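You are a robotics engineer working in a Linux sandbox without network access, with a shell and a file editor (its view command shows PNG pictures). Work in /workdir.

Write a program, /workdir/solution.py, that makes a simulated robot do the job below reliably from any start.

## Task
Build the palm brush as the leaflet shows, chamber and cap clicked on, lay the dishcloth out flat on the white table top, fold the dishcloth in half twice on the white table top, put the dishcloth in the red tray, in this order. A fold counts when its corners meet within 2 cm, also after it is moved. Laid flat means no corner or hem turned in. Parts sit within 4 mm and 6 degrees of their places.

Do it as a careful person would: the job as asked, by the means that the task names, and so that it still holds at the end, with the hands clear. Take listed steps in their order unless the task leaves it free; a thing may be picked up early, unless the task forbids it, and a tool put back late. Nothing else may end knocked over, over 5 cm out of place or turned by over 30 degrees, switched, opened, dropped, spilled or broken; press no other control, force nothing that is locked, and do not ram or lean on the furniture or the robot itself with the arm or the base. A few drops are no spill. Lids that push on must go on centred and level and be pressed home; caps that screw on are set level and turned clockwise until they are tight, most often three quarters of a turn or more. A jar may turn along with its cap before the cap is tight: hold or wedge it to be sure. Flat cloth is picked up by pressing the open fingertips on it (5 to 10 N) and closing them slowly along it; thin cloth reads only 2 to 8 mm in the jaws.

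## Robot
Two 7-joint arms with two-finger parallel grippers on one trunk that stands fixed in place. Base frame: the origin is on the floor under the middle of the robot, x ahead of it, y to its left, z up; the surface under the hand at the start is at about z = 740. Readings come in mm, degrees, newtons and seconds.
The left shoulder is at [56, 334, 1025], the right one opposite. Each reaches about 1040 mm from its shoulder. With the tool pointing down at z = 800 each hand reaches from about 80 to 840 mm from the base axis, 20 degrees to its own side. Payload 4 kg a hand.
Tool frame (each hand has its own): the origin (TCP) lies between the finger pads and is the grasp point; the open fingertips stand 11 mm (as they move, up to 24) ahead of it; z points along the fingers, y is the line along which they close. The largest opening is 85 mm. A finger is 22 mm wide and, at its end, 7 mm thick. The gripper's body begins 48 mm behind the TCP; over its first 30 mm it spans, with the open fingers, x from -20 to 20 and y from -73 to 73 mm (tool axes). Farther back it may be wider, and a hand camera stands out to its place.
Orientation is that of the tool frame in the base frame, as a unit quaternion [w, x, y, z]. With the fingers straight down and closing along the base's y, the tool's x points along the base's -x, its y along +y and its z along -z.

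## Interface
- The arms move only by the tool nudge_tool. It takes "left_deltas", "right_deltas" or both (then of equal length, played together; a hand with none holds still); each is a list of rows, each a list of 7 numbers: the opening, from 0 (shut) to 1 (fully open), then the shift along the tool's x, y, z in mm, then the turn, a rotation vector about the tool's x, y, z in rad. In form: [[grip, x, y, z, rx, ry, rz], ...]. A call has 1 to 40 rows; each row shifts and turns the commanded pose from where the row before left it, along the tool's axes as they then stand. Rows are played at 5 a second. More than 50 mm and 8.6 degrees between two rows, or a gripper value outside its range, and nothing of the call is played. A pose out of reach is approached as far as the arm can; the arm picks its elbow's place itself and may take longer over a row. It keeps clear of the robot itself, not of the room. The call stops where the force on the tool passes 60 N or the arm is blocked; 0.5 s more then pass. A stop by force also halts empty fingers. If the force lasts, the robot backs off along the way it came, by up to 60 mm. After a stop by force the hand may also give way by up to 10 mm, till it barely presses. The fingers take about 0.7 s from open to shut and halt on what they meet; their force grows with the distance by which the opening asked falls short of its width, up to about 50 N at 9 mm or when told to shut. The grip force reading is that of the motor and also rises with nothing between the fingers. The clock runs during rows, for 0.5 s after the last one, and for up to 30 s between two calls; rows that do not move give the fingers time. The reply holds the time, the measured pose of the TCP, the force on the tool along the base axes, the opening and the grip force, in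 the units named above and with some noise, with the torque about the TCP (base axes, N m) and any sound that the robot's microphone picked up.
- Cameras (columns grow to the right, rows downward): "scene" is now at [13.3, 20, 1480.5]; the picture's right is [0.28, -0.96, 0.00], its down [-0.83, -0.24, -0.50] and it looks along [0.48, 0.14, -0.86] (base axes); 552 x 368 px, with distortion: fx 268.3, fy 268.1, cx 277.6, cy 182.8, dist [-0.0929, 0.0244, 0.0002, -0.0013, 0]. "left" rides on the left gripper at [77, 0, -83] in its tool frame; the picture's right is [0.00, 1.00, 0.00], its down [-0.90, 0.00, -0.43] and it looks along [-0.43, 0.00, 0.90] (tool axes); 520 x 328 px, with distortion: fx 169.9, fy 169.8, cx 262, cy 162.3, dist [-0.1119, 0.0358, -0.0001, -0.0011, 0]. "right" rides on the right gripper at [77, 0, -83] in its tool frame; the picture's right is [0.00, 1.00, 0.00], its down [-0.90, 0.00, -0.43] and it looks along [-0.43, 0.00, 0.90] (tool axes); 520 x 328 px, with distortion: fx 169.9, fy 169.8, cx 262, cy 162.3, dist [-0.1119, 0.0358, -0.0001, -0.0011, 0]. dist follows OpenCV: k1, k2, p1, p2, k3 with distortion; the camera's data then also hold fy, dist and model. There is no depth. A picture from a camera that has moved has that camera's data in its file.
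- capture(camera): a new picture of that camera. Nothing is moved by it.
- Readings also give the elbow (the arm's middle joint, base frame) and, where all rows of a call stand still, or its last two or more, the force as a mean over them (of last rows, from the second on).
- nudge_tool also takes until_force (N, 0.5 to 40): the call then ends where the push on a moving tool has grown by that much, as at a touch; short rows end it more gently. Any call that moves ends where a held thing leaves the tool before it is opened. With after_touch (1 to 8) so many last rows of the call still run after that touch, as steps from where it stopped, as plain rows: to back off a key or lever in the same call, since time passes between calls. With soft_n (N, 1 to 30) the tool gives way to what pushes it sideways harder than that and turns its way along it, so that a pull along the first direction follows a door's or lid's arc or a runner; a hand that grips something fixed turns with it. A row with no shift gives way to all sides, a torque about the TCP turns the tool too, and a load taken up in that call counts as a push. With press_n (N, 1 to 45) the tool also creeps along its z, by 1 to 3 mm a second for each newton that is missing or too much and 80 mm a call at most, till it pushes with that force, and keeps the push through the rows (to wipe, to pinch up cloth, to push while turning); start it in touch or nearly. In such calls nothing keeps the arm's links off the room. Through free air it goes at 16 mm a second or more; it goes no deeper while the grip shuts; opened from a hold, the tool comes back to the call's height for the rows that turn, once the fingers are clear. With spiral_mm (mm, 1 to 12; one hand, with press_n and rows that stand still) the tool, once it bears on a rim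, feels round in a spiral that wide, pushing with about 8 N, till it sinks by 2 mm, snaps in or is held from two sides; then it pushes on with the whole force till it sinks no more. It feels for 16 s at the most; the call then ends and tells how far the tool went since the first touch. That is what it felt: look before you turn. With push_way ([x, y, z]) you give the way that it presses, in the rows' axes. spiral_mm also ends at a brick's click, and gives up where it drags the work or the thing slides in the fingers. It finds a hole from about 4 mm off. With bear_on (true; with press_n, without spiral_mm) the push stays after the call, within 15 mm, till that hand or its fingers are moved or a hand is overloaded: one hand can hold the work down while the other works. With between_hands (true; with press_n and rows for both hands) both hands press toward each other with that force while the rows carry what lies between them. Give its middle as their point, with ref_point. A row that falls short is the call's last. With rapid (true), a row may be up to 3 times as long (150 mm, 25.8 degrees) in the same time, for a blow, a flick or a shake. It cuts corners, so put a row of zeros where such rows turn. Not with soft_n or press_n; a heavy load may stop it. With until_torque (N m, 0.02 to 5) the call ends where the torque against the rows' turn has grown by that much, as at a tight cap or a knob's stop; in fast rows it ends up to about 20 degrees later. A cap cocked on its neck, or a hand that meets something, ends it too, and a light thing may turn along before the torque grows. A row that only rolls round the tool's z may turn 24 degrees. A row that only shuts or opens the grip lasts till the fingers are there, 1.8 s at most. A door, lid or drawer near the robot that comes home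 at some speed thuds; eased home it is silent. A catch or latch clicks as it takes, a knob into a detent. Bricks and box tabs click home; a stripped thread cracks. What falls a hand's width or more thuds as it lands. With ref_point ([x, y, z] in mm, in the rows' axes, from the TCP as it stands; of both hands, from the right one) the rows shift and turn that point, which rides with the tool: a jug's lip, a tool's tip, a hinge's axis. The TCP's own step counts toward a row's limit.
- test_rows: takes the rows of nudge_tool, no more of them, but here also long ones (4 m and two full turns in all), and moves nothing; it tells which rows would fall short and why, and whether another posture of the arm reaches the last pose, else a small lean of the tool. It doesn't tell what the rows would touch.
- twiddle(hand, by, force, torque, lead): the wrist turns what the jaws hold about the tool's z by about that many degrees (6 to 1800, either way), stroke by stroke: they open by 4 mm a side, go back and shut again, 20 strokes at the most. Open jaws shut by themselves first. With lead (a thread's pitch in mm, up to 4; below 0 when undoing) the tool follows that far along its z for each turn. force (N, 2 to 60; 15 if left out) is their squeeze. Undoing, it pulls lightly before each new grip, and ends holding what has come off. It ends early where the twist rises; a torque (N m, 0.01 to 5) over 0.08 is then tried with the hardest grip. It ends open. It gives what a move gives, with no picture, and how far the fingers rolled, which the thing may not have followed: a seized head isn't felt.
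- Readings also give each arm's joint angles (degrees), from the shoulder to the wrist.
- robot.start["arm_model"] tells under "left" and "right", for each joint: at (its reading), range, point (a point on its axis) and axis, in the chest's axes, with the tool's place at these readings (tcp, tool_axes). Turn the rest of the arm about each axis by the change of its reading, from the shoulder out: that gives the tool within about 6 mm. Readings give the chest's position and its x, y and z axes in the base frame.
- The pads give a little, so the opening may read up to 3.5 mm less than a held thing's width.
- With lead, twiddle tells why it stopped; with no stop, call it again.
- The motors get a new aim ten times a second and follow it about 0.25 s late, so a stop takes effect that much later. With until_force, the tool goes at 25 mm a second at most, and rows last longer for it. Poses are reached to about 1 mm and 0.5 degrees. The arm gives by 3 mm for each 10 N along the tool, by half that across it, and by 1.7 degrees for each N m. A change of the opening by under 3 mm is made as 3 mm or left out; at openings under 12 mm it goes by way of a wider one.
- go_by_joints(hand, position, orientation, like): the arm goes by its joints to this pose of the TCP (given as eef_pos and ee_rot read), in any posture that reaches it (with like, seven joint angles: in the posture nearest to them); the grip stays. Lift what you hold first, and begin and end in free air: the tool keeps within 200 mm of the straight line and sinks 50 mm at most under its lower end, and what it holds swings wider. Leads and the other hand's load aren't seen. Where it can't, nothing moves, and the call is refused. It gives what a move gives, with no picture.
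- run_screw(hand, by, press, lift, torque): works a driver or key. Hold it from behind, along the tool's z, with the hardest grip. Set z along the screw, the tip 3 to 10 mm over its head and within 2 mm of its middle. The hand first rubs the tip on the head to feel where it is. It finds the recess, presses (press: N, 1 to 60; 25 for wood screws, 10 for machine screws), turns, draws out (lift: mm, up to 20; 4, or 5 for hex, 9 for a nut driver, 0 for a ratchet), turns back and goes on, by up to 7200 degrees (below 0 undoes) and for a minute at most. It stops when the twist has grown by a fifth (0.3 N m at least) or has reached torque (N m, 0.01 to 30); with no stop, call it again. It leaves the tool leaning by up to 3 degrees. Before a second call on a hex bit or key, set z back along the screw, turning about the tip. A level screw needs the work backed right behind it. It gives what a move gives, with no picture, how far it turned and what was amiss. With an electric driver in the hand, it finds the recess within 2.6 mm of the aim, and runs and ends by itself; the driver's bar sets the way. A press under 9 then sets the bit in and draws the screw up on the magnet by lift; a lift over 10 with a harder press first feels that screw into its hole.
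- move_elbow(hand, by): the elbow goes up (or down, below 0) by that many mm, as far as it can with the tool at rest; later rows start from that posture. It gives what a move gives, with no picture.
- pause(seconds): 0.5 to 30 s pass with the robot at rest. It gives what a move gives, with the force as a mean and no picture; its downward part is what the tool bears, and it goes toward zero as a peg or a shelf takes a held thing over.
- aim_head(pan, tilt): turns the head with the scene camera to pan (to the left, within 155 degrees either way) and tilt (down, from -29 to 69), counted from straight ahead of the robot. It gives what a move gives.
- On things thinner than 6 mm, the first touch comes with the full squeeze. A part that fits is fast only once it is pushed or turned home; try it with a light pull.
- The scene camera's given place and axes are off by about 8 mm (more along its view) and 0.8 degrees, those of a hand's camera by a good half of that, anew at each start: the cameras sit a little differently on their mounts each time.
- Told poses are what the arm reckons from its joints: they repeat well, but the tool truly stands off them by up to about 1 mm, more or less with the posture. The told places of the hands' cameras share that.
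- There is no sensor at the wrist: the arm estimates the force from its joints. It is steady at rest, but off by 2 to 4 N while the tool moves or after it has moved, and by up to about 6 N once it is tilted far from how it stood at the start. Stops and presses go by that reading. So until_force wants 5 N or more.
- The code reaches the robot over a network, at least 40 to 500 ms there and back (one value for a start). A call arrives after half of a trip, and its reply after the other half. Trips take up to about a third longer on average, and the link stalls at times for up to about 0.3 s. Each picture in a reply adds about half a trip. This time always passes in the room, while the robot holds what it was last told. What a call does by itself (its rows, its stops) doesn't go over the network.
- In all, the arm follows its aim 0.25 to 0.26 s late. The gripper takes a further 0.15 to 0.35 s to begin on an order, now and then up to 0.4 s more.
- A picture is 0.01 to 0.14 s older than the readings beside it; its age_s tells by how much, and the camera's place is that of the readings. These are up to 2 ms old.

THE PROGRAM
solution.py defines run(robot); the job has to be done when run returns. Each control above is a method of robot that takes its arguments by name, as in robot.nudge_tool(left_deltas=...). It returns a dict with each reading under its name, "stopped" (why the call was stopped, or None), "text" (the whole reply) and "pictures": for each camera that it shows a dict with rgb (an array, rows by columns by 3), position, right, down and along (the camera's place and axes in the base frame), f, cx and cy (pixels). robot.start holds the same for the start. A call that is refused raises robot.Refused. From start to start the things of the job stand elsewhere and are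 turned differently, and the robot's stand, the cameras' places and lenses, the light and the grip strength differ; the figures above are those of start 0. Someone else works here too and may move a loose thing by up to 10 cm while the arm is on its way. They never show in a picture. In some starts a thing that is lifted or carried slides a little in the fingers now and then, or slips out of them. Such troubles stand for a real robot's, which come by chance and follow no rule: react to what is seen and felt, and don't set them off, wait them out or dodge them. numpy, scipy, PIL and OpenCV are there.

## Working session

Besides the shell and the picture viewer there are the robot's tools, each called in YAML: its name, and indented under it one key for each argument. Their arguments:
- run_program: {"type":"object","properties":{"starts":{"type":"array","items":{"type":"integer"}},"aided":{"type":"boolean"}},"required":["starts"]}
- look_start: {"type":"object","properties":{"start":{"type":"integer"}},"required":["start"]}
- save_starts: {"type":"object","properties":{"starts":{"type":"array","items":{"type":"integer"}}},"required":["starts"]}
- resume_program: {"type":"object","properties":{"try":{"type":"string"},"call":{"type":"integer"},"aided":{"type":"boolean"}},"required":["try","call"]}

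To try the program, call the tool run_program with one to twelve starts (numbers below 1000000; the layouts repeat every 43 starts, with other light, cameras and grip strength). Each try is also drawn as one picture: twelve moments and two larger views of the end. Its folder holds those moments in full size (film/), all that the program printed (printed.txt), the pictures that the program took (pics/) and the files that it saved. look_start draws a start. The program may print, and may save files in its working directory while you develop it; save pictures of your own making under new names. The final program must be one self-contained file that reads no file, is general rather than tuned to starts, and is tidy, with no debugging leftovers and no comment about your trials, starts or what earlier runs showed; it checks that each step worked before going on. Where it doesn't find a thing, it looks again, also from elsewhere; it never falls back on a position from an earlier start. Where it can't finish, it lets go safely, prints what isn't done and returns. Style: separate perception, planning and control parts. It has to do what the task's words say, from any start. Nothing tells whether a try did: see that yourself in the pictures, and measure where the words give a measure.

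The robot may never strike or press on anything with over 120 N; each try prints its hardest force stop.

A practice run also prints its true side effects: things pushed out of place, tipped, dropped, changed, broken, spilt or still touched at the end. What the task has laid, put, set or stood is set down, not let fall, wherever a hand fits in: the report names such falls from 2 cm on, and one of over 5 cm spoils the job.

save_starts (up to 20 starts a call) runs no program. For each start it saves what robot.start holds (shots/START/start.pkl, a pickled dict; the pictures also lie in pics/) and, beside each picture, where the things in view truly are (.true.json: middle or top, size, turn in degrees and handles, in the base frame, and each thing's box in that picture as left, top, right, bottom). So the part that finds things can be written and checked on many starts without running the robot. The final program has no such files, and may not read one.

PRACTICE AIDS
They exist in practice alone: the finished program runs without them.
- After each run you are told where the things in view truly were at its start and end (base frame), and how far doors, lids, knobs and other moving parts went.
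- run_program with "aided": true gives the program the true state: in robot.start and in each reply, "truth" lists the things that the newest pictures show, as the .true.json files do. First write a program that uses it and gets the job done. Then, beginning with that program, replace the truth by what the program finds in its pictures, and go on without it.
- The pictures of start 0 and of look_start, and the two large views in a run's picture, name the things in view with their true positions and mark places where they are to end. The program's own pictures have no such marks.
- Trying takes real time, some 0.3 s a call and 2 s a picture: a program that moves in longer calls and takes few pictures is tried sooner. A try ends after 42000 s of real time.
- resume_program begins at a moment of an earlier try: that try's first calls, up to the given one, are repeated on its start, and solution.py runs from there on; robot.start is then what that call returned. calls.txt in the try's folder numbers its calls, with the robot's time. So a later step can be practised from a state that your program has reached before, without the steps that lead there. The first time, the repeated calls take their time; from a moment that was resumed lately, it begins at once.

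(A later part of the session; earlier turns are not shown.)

View /workdir/v/a.png

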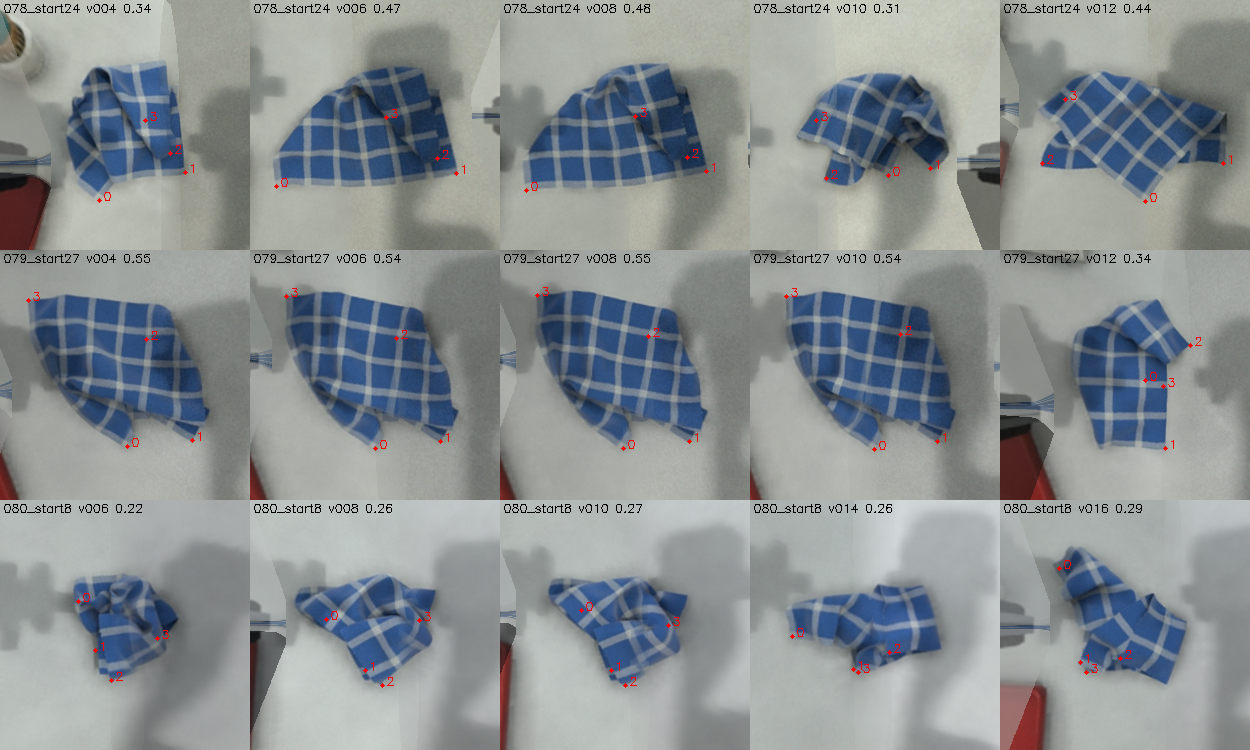

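```bash
cd /workdir; ls; wc -l f/*.py; cat f/74_cloth.py
```

```text
d
f
mk
pics
runs
shots
solution.py
src
start0
tools
v
   42 f/00_head.py
  122 f/10_geometry.py
  148 f/20_view.py
   67 f/25_tray.py
  109 f/27_parts.py
  147 f/30_cloth.py
   85 f/50_reach.py
   43 f/52_brushplan.py
  297 f/54_clothplan.py
  187 f/60_control.py
   85 f/62_fingers.py
   82 f/70_job.py
  124 f/72_brush.py
  170 f/74_cloth.py
   15 f/80_run.py
 1723 total
class ClothFolder:
    """Spreads the dishcloth, folds it twice and lays it in the tray."""

    def __init__(self, arms, lookout, brush):
        self.arms, self.lookout, self.hands = arms, lookout, ClothHands(arms)
        table = lookout.search(find_table, "table")
        self.bench = Bench(table, lookout.search(find_tray, "tray"), brush)
        self.expected = None  # where the cloth should be
        self.line = 90.0  # the heading of its frame
        self.folds = 0
        self.in_tray = False
        self.heaped = True
        self.draws = 0  # since the cloth was last lifted
        self.slant = -50.0  # the direction in which it was last trailed out

    def work(self):
        """Look at the cloth and do the step that it calls for, until it lies folded in the tray."""
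        for _ in range(30):
            try:
                cloth = self.survey()
                step = self.next_step(cloth)
                if step is None:
                    return
                step(cloth)
            except Trouble as trouble:
                report(f"dishcloth: {trouble}")
                self.let_go()
        raise Trouble("could not fold the dishcloth")

    def next_step(self, cloth):
        frame = cloth.frame(self.line)
        if frame.fits((283, 308), (283, 308), 14.5) and cloth.area > 0.96 * CLOTH_SIDE ** 2:
            return self.fold_once
        if self.folds == 1 and frame.fits((135, 165), (280, 315), 25):
            return self.fold_again
        if self.folds == 2 and frame.fits((130, 175), (130, 175), 30):
            return None if self.in_tray else self.put_in_tray
        if self.folds:
            return self.shake_out
        return self.slide if self.heaped else self.spread

    # Looking

    def locate(self):
        return self.lookout.search(lambda view: find_cloth([view], self.bench.table, 3.0), "dishcloth")

    def survey(self):
        """Look at the cloth with both hands' cameras."""
        centre = self.locate().centre if self.expected is None else self.expected
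        self.expected = None
        for z in (872, 900, 950):
            self.arms.fly(survey_poses(centre, z), over=872)
            cloth = find_cloth([self.arms.look(hand) for hand in HANDS], self.bench.table)
            if cloth and cloth.whole:
                self.expected = cloth.centre
                return cloth
            centre = (cloth or self.locate()).centre
        raise Trouble("the cloth is not wholly in view")

    def approach(self, poses, cloth):
        """Bring the open fingers down to the cloth and make sure that it still lies as it was seen."""
        self.arms.fly({hand: pose.raised(45) for hand, pose in poses.items()}, over=865)
        self.arms.move({hand: pose.raised(12) for hand, pose in poses.items()}, step=12.0)
        now = find_cloth([self.arms.look(hand) for hand in HANDS], self.bench.table)
        report(f"   moved {now and now.distance_from(cloth)}")

    # Spreading

    def slide(self, cloth):
        goal = plan_slide(cloth, self.bench)
        self.arms.fly({"left": parked("left")})
        pose = Pose.at_tip(at_height(cloth.centre, TABLE_Z + 14), -90, width=40.0)
        self.hands.drag({"right": reaching("right", pose)}, {"right": goal - cloth.centre})
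        self.expected, self.heaped = goal + [40, 0], False

    def draw_apart(self, cloth):
        """Pull two tips out of the heap."""
        plan = plan_drawing(cloth, self.bench)
        if plan is None or self.draws >= 2:
            return self.shake_out(cloth)
        self.draws += 1
        self.hands.drag(*plan)
        self.expected = cloth.centre + sum(plan[1].values()) / 3

    def spread(self, cloth):
        """Take the cloth up by two corners, let it hang and lay it out."""
        arms, hands = self.arms, self.hands
        plan = plan_spreading(cloth, self.bench)
        if plan is None:
            return self.draw_apart(cloth)
        pinches, hold = plan
        lay = plan_lay(hold, SPREADING, self.bench)
        arms.fly({hand: pose.raised(50) for hand, pose in pinches.items()}, over=865)
        hands.pinch(pinches, 9)
        hands.check()
        arms.move({hand: reaching(hand, pose.spread(0).raised(110)) for hand, pose in pinches.items()}, step=20.0)
        hands.carry(replace(hold, middle=(hold.middle + lay.centre) / 2), lay)
        lay = hands.stretch(lay)
        hands.lay_down(lay)
        hands.unpinch({hand: unit(lay.hold.forward + toward(lay.hold.line) * SIDE[hand]) for hand in HANDS})
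        self.draws = 0
        self.expected, self.line = lay.centre, lay.hold.line

    def shake_out(self, cloth):
        """Let the cloth hang from one hand, so that its folds and tucks fall out, and trail it onto the table."""
        arms, self.slant = self.arms, -self.slant
        pinch, yaw = plan_shaking(cloth, self.slant, self.bench)
        arms.fly({"left": parked("left")})
        arms.fly({"right": pinch.raised(50)}, over=865)
        self.hands.pinch({"right": pinch}, 9)
        if not self.hands.holding():
            raise Trouble("the fingers missed the cloth")
        self.trail_out("right", yaw)

    def trail_out(self, hand, yaw):
        self.expected, self.folds, self.draws = self.bench.middle, 0, 0
        self.arms.rise([hand], TABLE_Z + 400 - self.arms.pose(hand).tip[2])
        self.arms.move(*plan_trail(hand, yaw, self.slant, self.bench), step=20.0)
        self.hands.unpinch({hand: toward(self.slant)})

    # Folding

    def lay(self, hold, lay, folds, thickness):
        """Lift the cloth, which then hangs with so many folds, and lay it down."""
        self.hands.check(thickness)
        self.folds = folds
        self.hands.carry(hold, lay, thickness)
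        self.hands.lay_down(lay)
        self.hands.leave(lay)
        self.expected, self.line = lay.centre, 90 + wrap(lay.hold.line - 90, 90)

    def fold_once(self, cloth):
        """Take the flat cloth by the middles of two opposite hems, so that it hangs doubled."""
        hold = hold_across(cloth.frame(90), WIDE_HOLD, (12, 12))
        pinches = hold.pinches(TABLE_Z + 8, 0, 40.0)
        self.approach(pinches, cloth)
        self.hands.pinch(pinches, 8)
        self.lay(hold, plan_lay(hold, FIRST_FOLD, self.bench), 1, 0.7)

    def fold_again(self, cloth):
        """Take the doubled cloth by the middles of its fold and of its open hems."""
        arms, hands = self.arms, self.hands
        hold = hold_across(cloth.frame(self.line), CLOSE_HOLD, (12, 16))
        spine, hems = hold.pinches(TABLE_Z + 8, 0, 40.0).values()
        self.approach({"left": spine, "right": hems.spread(80)}, cloth)
        hands.pinch({"left": spine}, 10)
        arms.rise(["left"], 20)
        hands.gather({"right": hems.spread(80)}, 8, 30.0)
        hands.clamp({"right": hems.spread(30).raised(2)})
        self.lay(hold, plan_lay(hold, SECOND_FOLD, self.bench), 2, 2.55)

    def put_in_tray(self, cloth):
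        """Take the folded cloth by its last fold and lay it in the tray as it lay on the table."""
        hold = hold_at_spine(cloth.frame(self.line))
        pinches = hold.pinches(TABLE_Z + 9, 10, 44.0)
        self.approach(pinches, cloth)
        self.hands.clamp(pinches)
        self.lay(hold, plan_into_tray(hold, self.bench.tray), 2, 2.55)
        self.in_tray = True

    def let_go(self):
        """Lay down what the hands still hold, and open them."""
        arms = self.arms
        high = [hand for hand in self.hands.holding() if arms.pose(hand).tip[2] > TABLE_Z + 60][-1:]
        free = [hand for hand in HANDS if hand not in high]
        arms.set_width(free, 35)
        arms.rise(free, 40)
        for hand in high:
            arms.fly({other: parked(other) for other in free})
            self.trail_out(hand, unwound(hand, self.bench.middle, self.slant + SIDE[hand] * 90))
```

```bash
cd /workdir; cat f/54_clothplan.py
```

```text
class Bench:
    """The free part of the white table and what stands around it."""

    def __init__(self, table, tray, brush):
        self.table, self.tray = table, tray
        rim = np.vstack([np.linspace(a, b, 30) for a, b in zip(tray.corners, np.roll(tray.corners, 1, axis=0))])
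        beside = grid_of((420, table.right - 105), (800, table.right - 24), 20.0).reshape(-1, 2)
        self.columns = np.vstack([at_height(rim, TRAY_RIM_Z), at_height(beside, TABLE_Z + 70),
                                  columns_of(brush, DISH.diameter / 2, TABLE_Z + DISH.height),
                                  columns_of(brush, HEAD.diameter / 2, TABLE_Z + CAP.seat_height + CAP.height)])
        self._nearest = cKDTree(self.columns[:, :2])

    @cached_property
    def middle(self):
        """The middle of the place where the cloth is spread."""
        return plan_lay(WIDE_HOLD, SPREADING, self).centre

    def room(self, points):
        """The least distance from any of these points to an edge of the free table."""
        x, y = points.T
        edges = np.minimum.reduce([x - self.table.front, y - self.table.right, LEAFLET_FOOT + 10 - x])
        return float(np.minimum(edges, self._nearest.query(points)[0]).min())

    def clearance(self, poses):
        """The least distance from the hands to their surroundings and to each other."""
        gaps = [Obstacles(self.columns, pose.tip[:2]).clearance(pose) for pose in poses.values()]
        if len(poses) == 2:
            (here, radii), (there, others) = map(hand_spheres, poses.values())
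            gaps.append((np.linalg.norm(here[:, None] - there, axis=-1) - radii[:, None] - others).min())
        return float(min(gaps))


def pitched(hand, pose):
    """The pose, leant about its closing line as reach demands; the lowest ends of the fingertips stay put."""
    pitch = reaching(hand, pose, toward(pose.yaw)).lean - pose.lean
    tip = pose.tip + at_height(-unit(pitch) * min(6.0, norm(pitch)), 0.2 * norm(pitch))
    return Pose.at_tip(tip, pose.yaw, pose.lean + pitch, pose.width)


@dataclass(frozen=True)
class Hold:
    """How the hands have the cloth between them; line is the heading from the right hand to the left."""

    turns: tuple  # each hand's yaw, less the line
    span: float
    middle: np.ndarray = None
    line: float = 90.0
    way: int = 1  # the cloth is laid down toward line + 90 * way
    splay: tuple = (0.0, 0.0)  # each wrist's lean away from the other hand

    @property
    def forward(self):
        return toward(self.line + 90 * self.way)

    def _ideal(self, z, lean, width):
        for hand, turn, splay in zip(HANDS, self.turns, self.splay):
            out = toward(self.line) * SIDE[hand]
            yield hand, Pose.at_tip(at_height(self.middle + out * self.span / 2, z), self.line + turn,
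                                    out * splay + self.forward * lean, width)

    def poses(self, z, lean=0.0, width=0.0):
        """Both hands with their wrists leaning forward, more or less as reach demands."""
        return {hand: reaching(hand, pose, self.forward if lean else None) for hand, pose in self._ideal(z, lean, width)}

    def pinches(self, z, lean, width):
        """Both hands about to take the cloth."""
        return {hand: pitched(hand, pose) for hand, pose in self._ideal(z, lean, width)}

    def between(self, left, right):
        return replace(self, span=norm(left - right), middle=(left + right) / 2, line=heading(left - right))


OPEN_CORNER = 0.8  # the quality from which a corner counts as lying open
CORNER_FLAP, CORNER_BITE = 20.0, 48.0  # the cloth beyond the fingers and between them
WIDE_HOLD = Hold((0, -180), CLOTH_SIDE - 24)  # cameras toward each other
CLOSE_HOLD = Hold((180, -360), 110, splay=(4, 0))  # cameras outward


@dataclass(frozen=True)
class Stroke:
    """The way of the fingertips as they lay the cloth down and leave it.

    Its stops are (mm ahead of where they let go, height, forward lean).
    """

    down: tuple
    opening: float
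    away: tuple
    covers: tuple  # the laid cloth's extent: behind, ahead and across
    home: tuple = ()  # where its middle lies best for the next step
    lines: tuple = ()


SPREADING = Stroke(((-305, 300, 0), (-290, 272, 0), (-225, 228, 0), (-25, 22, 0), (0, 7, 0)), 35,
                   ((0, 40, 0),), (262, 34, 296), (492, -220), (90,))
FIRST_FOLD = Stroke(((-185, 155, 0), (-150, 132, 5), (-25, 32, 18), (0, 9, 25)), 26,
                    ((20, 22, 25), (20, 70, 10)), (128, 20, 296), (430, -220), (5,))
SECOND_FOLD = Stroke(((-175, 140, 40), (-140, 113, 45), (-25, 34, 48), (0, 15, 48)), 20,
                     ((30, 35, 45), (30, 60, 30)), (128, 23, 155), (560, -230), (88, 75, 62))
INTO_TRAY = Stroke(((-160, 250, 0), (-155, 165, 0), (-135, 122, 0), (-25, 34, 8), (0, 11, 12)), 28,
                   ((12, 30, 12), (16, 60, 5)), (128, 23, 155))


@dataclass(frozen=True)
class Lay:
    """A stroke placed on the table; the hold is that at which the hands let go."""

    hold: Hold
    stroke: Stroke
    floor: float = TABLE_Z

    @staticmethod
    def around(centre, line, hold, stroke, floor=TABLE_Z):
        """The lay that leaves the cloth's middle at centre."""
        hold = replace(hold, line=line)
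        return Lay(replace(hold, middle=centre + hold.forward * (stroke.covers[0] - stroke.covers[1]) / 2), stroke, floor)

    @property
    def centre(self):
        return self.hold.middle - self.hold.forward * (self.stroke.covers[0] - self.stroke.covers[1]) / 2

    def _hold_at(self, ahead):
        return replace(self.hold, middle=self.hold.middle + self.hold.forward * ahead)

    def stops(self, stops, width=0.0):
        return [self._hold_at(ahead).poses(self.floor + height, lean, width) for ahead, height, lean in stops]

    def way_from(self, hold):
        """The stops that lead from above where the cloth was taken to the start of the stroke."""
        ahead, height, lean = self.stroke.down[0]
        start = self._hold_at(ahead)
        return [replace(start, middle=hold.middle + (start.middle - hold.middle) * share,
                        line=hold.line + (start.line - hold.line) * share).poses(self.floor + height, lean * share)
                for share in (0, 0.25, 0.5, 0.75, 1)]

    def footprint(self):
        behind, ahead, across = self.stroke.covers
        shares = grid_of((-0.5, -0.5), (0.51, 0.51), 0.1).reshape(-1, 2)
        return self.centre + shares * [behind + ahead, across] @ [self.hold.forward, toward(self.hold.line)]

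    def ease(self, bench):
        """The hands' least clearance on the way, less a charge for leaning otherwise than planned."""
        stroke = self.stroke
        try:
            stops = self.stops([stroke.down[0]]) + self.stops([stroke.down[-1], stroke.away[0]], stroke.opening)
        except Trouble:
            return -100.0
        strain = max(abs(norm(pose.lean) - stroke.down[-1][2]) for pose in stops[1].values())
        return min(12.0, *(bench.clearance(stop) for stop in stops)) - 0.3 * strain * (stroke is not SPREADING)


def plan_lay(hold, stroke, bench):
    """The best place on the table for a stroke."""
    lays = [Lay.around(np.array(stroke.home) + shift, line, hold, stroke) for line in stroke.lines
            for shift in grid_of((-45, -210), (76, 1), 15.0).reshape(-1, 2)]
    ranked = sorted(((1.5 * min(bench.room(lay.footprint()), 32) - 0.08 * norm(lay.centre - stroke.home)
                      - 0.3 * abs(lay.centre[0] - stroke.home[0]) * (stroke is SPREADING)
                      - 0.1 * abs(lay.hold.line - stroke.lines[0]), lay) for lay in lays), key=lambda pair: -pair[0])
    best = -math.inf, None
    for merit, lay in ranked:
        if merit + 2 * 12 > best[0]:
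            best = max(best, (merit + 2 * lay.ease(bench), lay), key=lambda pair: pair[0])
    return best[1]


def plan_into_tray(hold, tray):
    line = 90 + wrap(tray.yaw - 90, 90)
    return Lay.around(tray.centre - toward(line + 90) * 5, line, hold, INTO_TRAY, TRAY_FLOOR_Z)


def hold_across(frame, hold, insets):
    """The hold at the middles of the frame's left and right sides, this far inside them."""
    left, right = frame.middles[[1, 3]]
    way = unit(left - right)
    return hold.between(left - way * insets[0], right + way * insets[1])


def hold_at_spine(frame):
    """The hold astride the last fold of the folded cloth, which is the frame's near side."""
    way = unit(frame.corners[2] - frame.corners[3])
    return replace(CLOSE_HOLD, middle=frame.middles[2] - left_of(way) * 18, line=heading(way))


def corner_pinches(hand, corner):
    """The poses that close along a corner's diagonal.

    The cloth creases readily across the corners where a pale hem meets a blue one, so both fingers
    go on it there and leave the tip free. At the stiffer corners the outer finger stays on the table.
    """
    out, poses = corner.outward, []
    flap, roll = (-12.0, 2.2) if corner.even else (CORNER_FLAP, 0.0)
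    middle = corner.place - out * (flap + CORNER_BITE / 2)
    for yaw in (heading(out) + 90, heading(out) - 90):
        pose = Pose.at_tip(at_height(middle, TABLE_Z + 8), unwound(hand, middle, yaw), out * roll, CORNER_BITE)
        if 8 < wrist_turn(hand, middle, pose.yaw) < 335:
            with suppress(Trouble):
                poses.append(pitched(hand, pose))
    return poses


def corner_pairs(cloth):
    """Pairs of corners (left, right) to hang the cloth from, best first, each with its merit and way to lay."""
    pairs = []
    for left, right in itertools.permutations(cloth.extremes(), 2):
        across = left.place - right.place
        skew, span = abs(wrap(heading(across) - 90)), norm(across)
        if skew < 65 and 120 < span < CLOTH_SIDE + 25:
            way = -1 if left_of(across) @ (cloth.centre - right.place) > 0 else 1
            beyond = ((cloth.outline - right.place) @ left_of(unit(across)) * way).max()
            merit = left.quality + right.quality + span / 400 - beyond / 150 - skew / 200 - 0.1 * way
            pairs.append((merit, way, (left, right)))
    return sorted(pairs, key=lambda pair: -pair[0])


def plan_hanging(corners, way, centre, bench):
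    """The pinches at two corners and the hold that hangs the cloth from them; None if there is no room."""
    plans = []
    for pair in itertools.product(*map(corner_pinches, HANDS, corners)):
        yaws = [pose.yaw + wrap(SIDE[hand] * (90 + 45 * way) - heading(corner.outward))
                for hand, pose, corner in zip(HANDS, pair, corners)]
        left, right = (pose.tip[:2] for pose in pair)
        hold = Hold(tuple(yaw - 90 for yaw in yaws), min(norm(left - right), 230), (left + right) / 2, way=way)
        pinches = dict(zip(HANDS, pair))
        turns = [wrist_turn(hand, [x, centre[1] + SIDE[hand] * 120], yaw) for x in (335, 650) for hand, yaw in zip(HANDS, yaws)]
        gap = min(bench.clearance(pinches), bench.clearance(replace(hold, middle=centre).poses(1000)))
        if gap > 6 and all(5 < turn < 338 for turn in turns) and max(norm(pose.lean) for pose in pair) < 32:
            winding = sum(abs(abs(yaw) - 90) for yaw in yaws)
            plans.append((min(gap, 20) - 0.02 * winding, pinches, hold))
    return max(plans, key=lambda plan: plan[0])[1:] if plans else None


def plan_spreading(cloth, bench):
    """The pinches and the hold for two neighbouring corners that lie open, or None."""
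    for _, way, (left, right) in corner_pairs(cloth):
        if min(left.quality, right.quality) >= OPEN_CORNER and left.even != right.even:
            plan = plan_hanging((left, right), way, bench.middle, bench)
            if plan:
                return plan
    return None


def plan_shaking(cloth, direction, bench):
    """A pinch for the right hand at a corner that lies open, or else in the middle of the cloth.

    With it goes the yaw at which that corner points in this direction.
    """
    corners = [corner for corner in cloth.extremes() if corner.quality >= OPEN_CORNER]
    middle = Corner(cloth.centre + toward(direction) * (CORNER_FLAP + CORNER_BITE / 2), toward(direction), 0.0)
    for corner in [*sorted(corners, key=lambda corner: corner.even), middle]:
        for pose in corner_pinches("right", corner):
            yaw = unwound("right", bench.middle, pose.yaw + direction - heading(corner.outward))
            if bench.clearance({"right": pose}) > 6 and 30 < wrist_turn("right", bench.middle, yaw) < 315:
                return pose, yaw
    raise Trouble("there is no room to take the cloth")


def plan_trail(hand, yaw, direction, bench):
    """The stops that hang the cloth from one hand and draw it out on the table."""
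    return [{hand: reaching(hand, Pose.at_tip(at_height(bench.middle + toward(direction) * ahead, TABLE_Z + height), yaw))}
            for ahead, height in ((-150, 430), (-160, 385), (-115, 300), (150, 22), (170, 7))]


def plan_presses(starts, ends, bench):
    """Poses in which the closed hands can slide between these places, clear of all else; or None."""
    options = []
    for hand, start, end in zip(HANDS, starts, ends):
        poses = []
        for yaw in usable_yaws(hand, start, 45)[1:]:
            lean = max((reaching(hand, Pose.at_tip(at_height(place, TABLE_Z), yaw)).lean for place in (start, end)), key=norm)
            poses.append([Pose.at_tip(at_height(place, TABLE_Z + 10), yaw, lean) for place in (start, end)])
        options.append(poses)
    gap, best = max(((min(bench.clearance(dict(zip(HANDS, stop))) for stop in zip(*pair)), pair)
                     for pair in itertools.product(*options)), key=lambda plan: plan[0])
    return {hand: way[0] for hand, way in zip(HANDS, best)} if gap > 6 else None


def plan_drawing(cloth, bench):
    """Where to press on two tips of the cloth and how to draw them apart, away from the rest of it; or None."""
    for _, way, corners in corner_pairs(cloth)[:6]:
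        starts = np.array([corner.place - corner.outward * 12 for corner in corners])
        x = np.clip(-way * ((-way * starts[:, 0]).max() + 25), bench.table.front + 60, 640)
        ends = np.array([[x, bench.middle[1] + SIDE[hand] * 135] for hand in HANDS])
        poses = plan_presses(starts, ends, bench)
        if poses:
            return poses, dict(zip(HANDS, ends - starts))
    return None


def plan_slide(cloth, bench):
    """Where to slide a heap: toward the robot, so that its far corners trail out of it."""
    x = np.clip(cloth.centre[0] - 140, max(bench.table.front + 110, 400), 470)
    return np.array([x, min(max(cloth.centre[1], bench.table.right + 190), bench.middle[1])])


def survey_poses(centre, z):
    """Both hands above the cloth, each camera taking in one half of it."""
    return {hand: camera_above(hand, centre + [0, SIDE[hand] * 68], z, SIDE[hand] * 90, 0.0) for hand in HANDS}
```

```bash
cd /workdir; cat f/62_fingers.py f/70_job.py f/80_run.py
```

```text
class ClothHands:
    """What the fingers can do with cloth."""

    def __init__(self, arms):
        self.arms = arms

    def gather(self, poses, force, until):
        """Press the open fingertips on the cloth and draw them together along it."""
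        arms, width = self.arms, max(pose.width for pose in poses.values())
        arms.move(poses, step=12.0, within=25.0)
        arms.press(poses, force, [width] * 4 + [*np.arange(width - 7, until + 3.2, -7), until])

    def shut(self, hands):
        """Shut the fingers, anew where they stalled with little force."""
        arms = self.arms
        arms.set_width(hands, 0)
        for _ in range(2):
            weak = [hand for hand in hands if arms.squeeze(hand) < 25]
            if weak:
                arms.move({hand: arms.pose(hand).opened(arms.width(hand) + 3.2) for hand in weak})
                arms.set_width(weak, 0)

    def pinch(self, poses, force):
        self.gather(poses, force, 5.0)
        self.shut(list(poses))

    def clamp(self, poses):
        """Close on a standing fold without pressing on the table."""
        arms, width = self.arms, max(pose.width for pose in poses.values())
        arms.move(poses, step=15.0)
        widths = [*np.arange(width - 8, 10, -8), 0, 0, 0, 0]
        arms.move(*[{hand: pose.spread(width) for hand, pose in poses.items()} for width in widths])

    def holding(self, thickness=0.7):
        return [hand for hand in HANDS if self.arms.asked_width[hand] == 0 and self.arms.width(hand) >= thickness]

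    def check(self, thickness=0.7):
        if len(self.holding(thickness)) < 2:
            raise Trouble("a hand holds too little of the cloth")

    def tension(self, line):
        return float((self.arms.force("right") - self.arms.force("left"))[:2] @ toward(line)) / 2

    def stretch(self, lay):
        """Part the hands until the cloth between them is taut; return the lay with that span."""
        slack = self.tension(lay.hold.line)
        while lay.hold.span < WIDE_HOLD.span:
            span = min(lay.hold.span + (8 if lay.hold.span > 225 else 14), WIDE_HOLD.span)
            wider = replace(lay, hold=replace(lay.hold, span=span))
            self.arms.move(*wider.stops(lay.stroke.down[:1]), within=20.0)
            report(f"   span {wider.hold.span:.0f} tension {self.tension(lay.hold.line) - slack:.1f}")
            if self.tension(lay.hold.line) - slack > 3.5:
                self.arms.move(*lay.stops(lay.stroke.down[:1]))
                break
            lay = wider
        return lay

    def carry(self, hold, lay, thickness=0.7):
        """Lift the cloth and bring it to the start of the lay."""
        way = lay.way_from(hold)
        self.arms.move(way[0], step=20.0)
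        self.check(thickness)
        self.arms.move(*way[1:], step=25.0)
        self.check(thickness)

    def lay_down(self, lay):
        self.arms.move(*lay.stops(lay.stroke.down[1:]), step=15.0)

    def leave(self, lay):
        self.arms.set_width(HANDS, lay.stroke.opening)
        self.arms.move(*lay.stops(lay.stroke.away, lay.stroke.opening), step=12.0)

    def unpinch(self, outward):
        """Undo a pinch on the table: the inner fingers stay, the outer ones draw the corners flat."""
        widths = [0, 0, 0, *np.linspace(8, CORNER_BITE + CORNER_FLAP - 2, 10)]
        self.arms.press(outward, 7, widths, {hand: way * widths[-1] / 2 for hand, way in outward.items()})
        self.arms.rise(outward, 40)

    def drag(self, poses, shifts):
        """Press on the cloth and slide it along the table."""
        arms, width = self.arms, max(pose.width for pose in poses.values())
        arms.fly({hand: reaching(hand, pose.tip_at(TABLE_Z + 75)) for hand, pose in poses.items()}, over=865)
        arms.move(poses, step=12.0, within=40.0)
        arms.press(poses, 5, [width] * (3 + math.ceil(max(map(norm, shifts.values())) / 12)), shifts)
        arms.rise(poses, 80)
# ======================================================================================
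# The job
# ======================================================================================

def report(text):
    print(text)


def persist(what, step, tries, recover):
    """Do a step, recovering and starting it anew when it goes wrong."""
    for _ in range(tries):
        try:
            return step()
        except Trouble as trouble:
            report(f"{what}: {trouble}")
            recover()
    raise Trouble(f"could not {what}")


class Lookout:
    """Takes the pictures that tell where things are."""

    def __init__(self, arms):
        self.arms = arms
        self.last = None  # the latest overview and the count of calls when it was taken
        arms.park()
        arms.call("aim_head", pan=0, tilt=56)

    def overview(self):
        """The whole table from the head, with both hands out of the way."""
        if self.last is None or self.last[1] != self.arms.calls:
            self.arms.park()
            self.last = self.arms.look("scene"), self.arms.calls
        return self.last[0]

    def from_high(self, hand, place):
        """A picture straight down at a place, from above the leaflets' tops."""
        yaw = heading(place - SHOULDER[hand][:2]) + SIDE[hand] * 170
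        self.arms.fly({hand: camera_above(hand, place, 1020, yaw, FULL_OPEN)})
        return self.arms.look(hand)

    def search(self, find, what):
        """Find something from the head or, failing that, with each hand from high above."""
        found = find(self.overview())
        for hand in HANDS:
            for place in ([620, SIDE[hand] * 120], [400, SIDE[hand] * 250]):
                if found is None:
                    found = find(self.from_high(hand, np.array(place, float)))
                    self.arms.park()
        if found is None:
            raise Trouble(f"the {what} is not to be seen")
        return found

    def locate(self, part, base, avoid=()):
        """The rough place of a part. A second look tells a far one from its drawing on a leaflet."""
        avoid = list(avoid)
        for _ in range(4):
            place = self.search(lambda view: find_part(view, part, base=base, avoid=avoid), part.name)
            if place[0] < LEAFLET_FOOT + 40:
                return place
            view = self.from_high(nearer_hand(place), place - [40, 0])
            if find_part(view, part, (place - 14, place + 14), base) is not None:
                return place
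            avoid.append(place)
        raise Trouble(f"the {part.name} is not to be seen")

    def calibrate(self, hand):
        """Learn how the hand's camera sits on its mount from four pictures of the tray."""
        rough, views = self.search(find_tray, "tray"), []
        for turn, z in ((45, 990), (135, 900), (225, 900), (315, 990)):
            yaw = heading(rough.centre - SHOULDER[hand][:2]) + SIDE[hand] * turn
            self.arms.fly({hand: camera_above(hand, rough.centre - toward(yaw) * 45, z, yaw, FULL_OPEN)})
            views.append(self.arms.look(hand))
        tray, error, misfit = fit_tray(views, rough, calibrate=True)
        if misfit > 1.2:
            raise Trouble("the pictures of the tray do not agree")
        self.arms.mount_error[hand] = error
        view = self.overview()
        rough = find_tray(view)
        if rough is not None and norm(tray.centre - rough.centre) < 30:
            self.arms.mount_error["scene"][:3] += at_height(tray.centre - rough.centre, 0.0) @ view.told_axes
            self.last = None
def run(robot):
    arms = Arms(robot)
    undone = ["build the palm brush", "lay the dishcloth flat, fold it twice and put it in the tray"]
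    try:
        lookout = Lookout(arms)
        for hand in HANDS:
            persist(f"calibrate the {hand} camera", lambda: lookout.calibrate(hand), 3, arms.park)
        builder = BrushBuilder(arms, lookout)
        builder.build()
        undone.pop(0)
        ClothFolder(arms, lookout, builder.place).work()
        arms.park()
        report("The job is done.")
    except Trouble as trouble:
        report(f"Giving up: {trouble}. Not done: {'; '.join(undone)}.")
```

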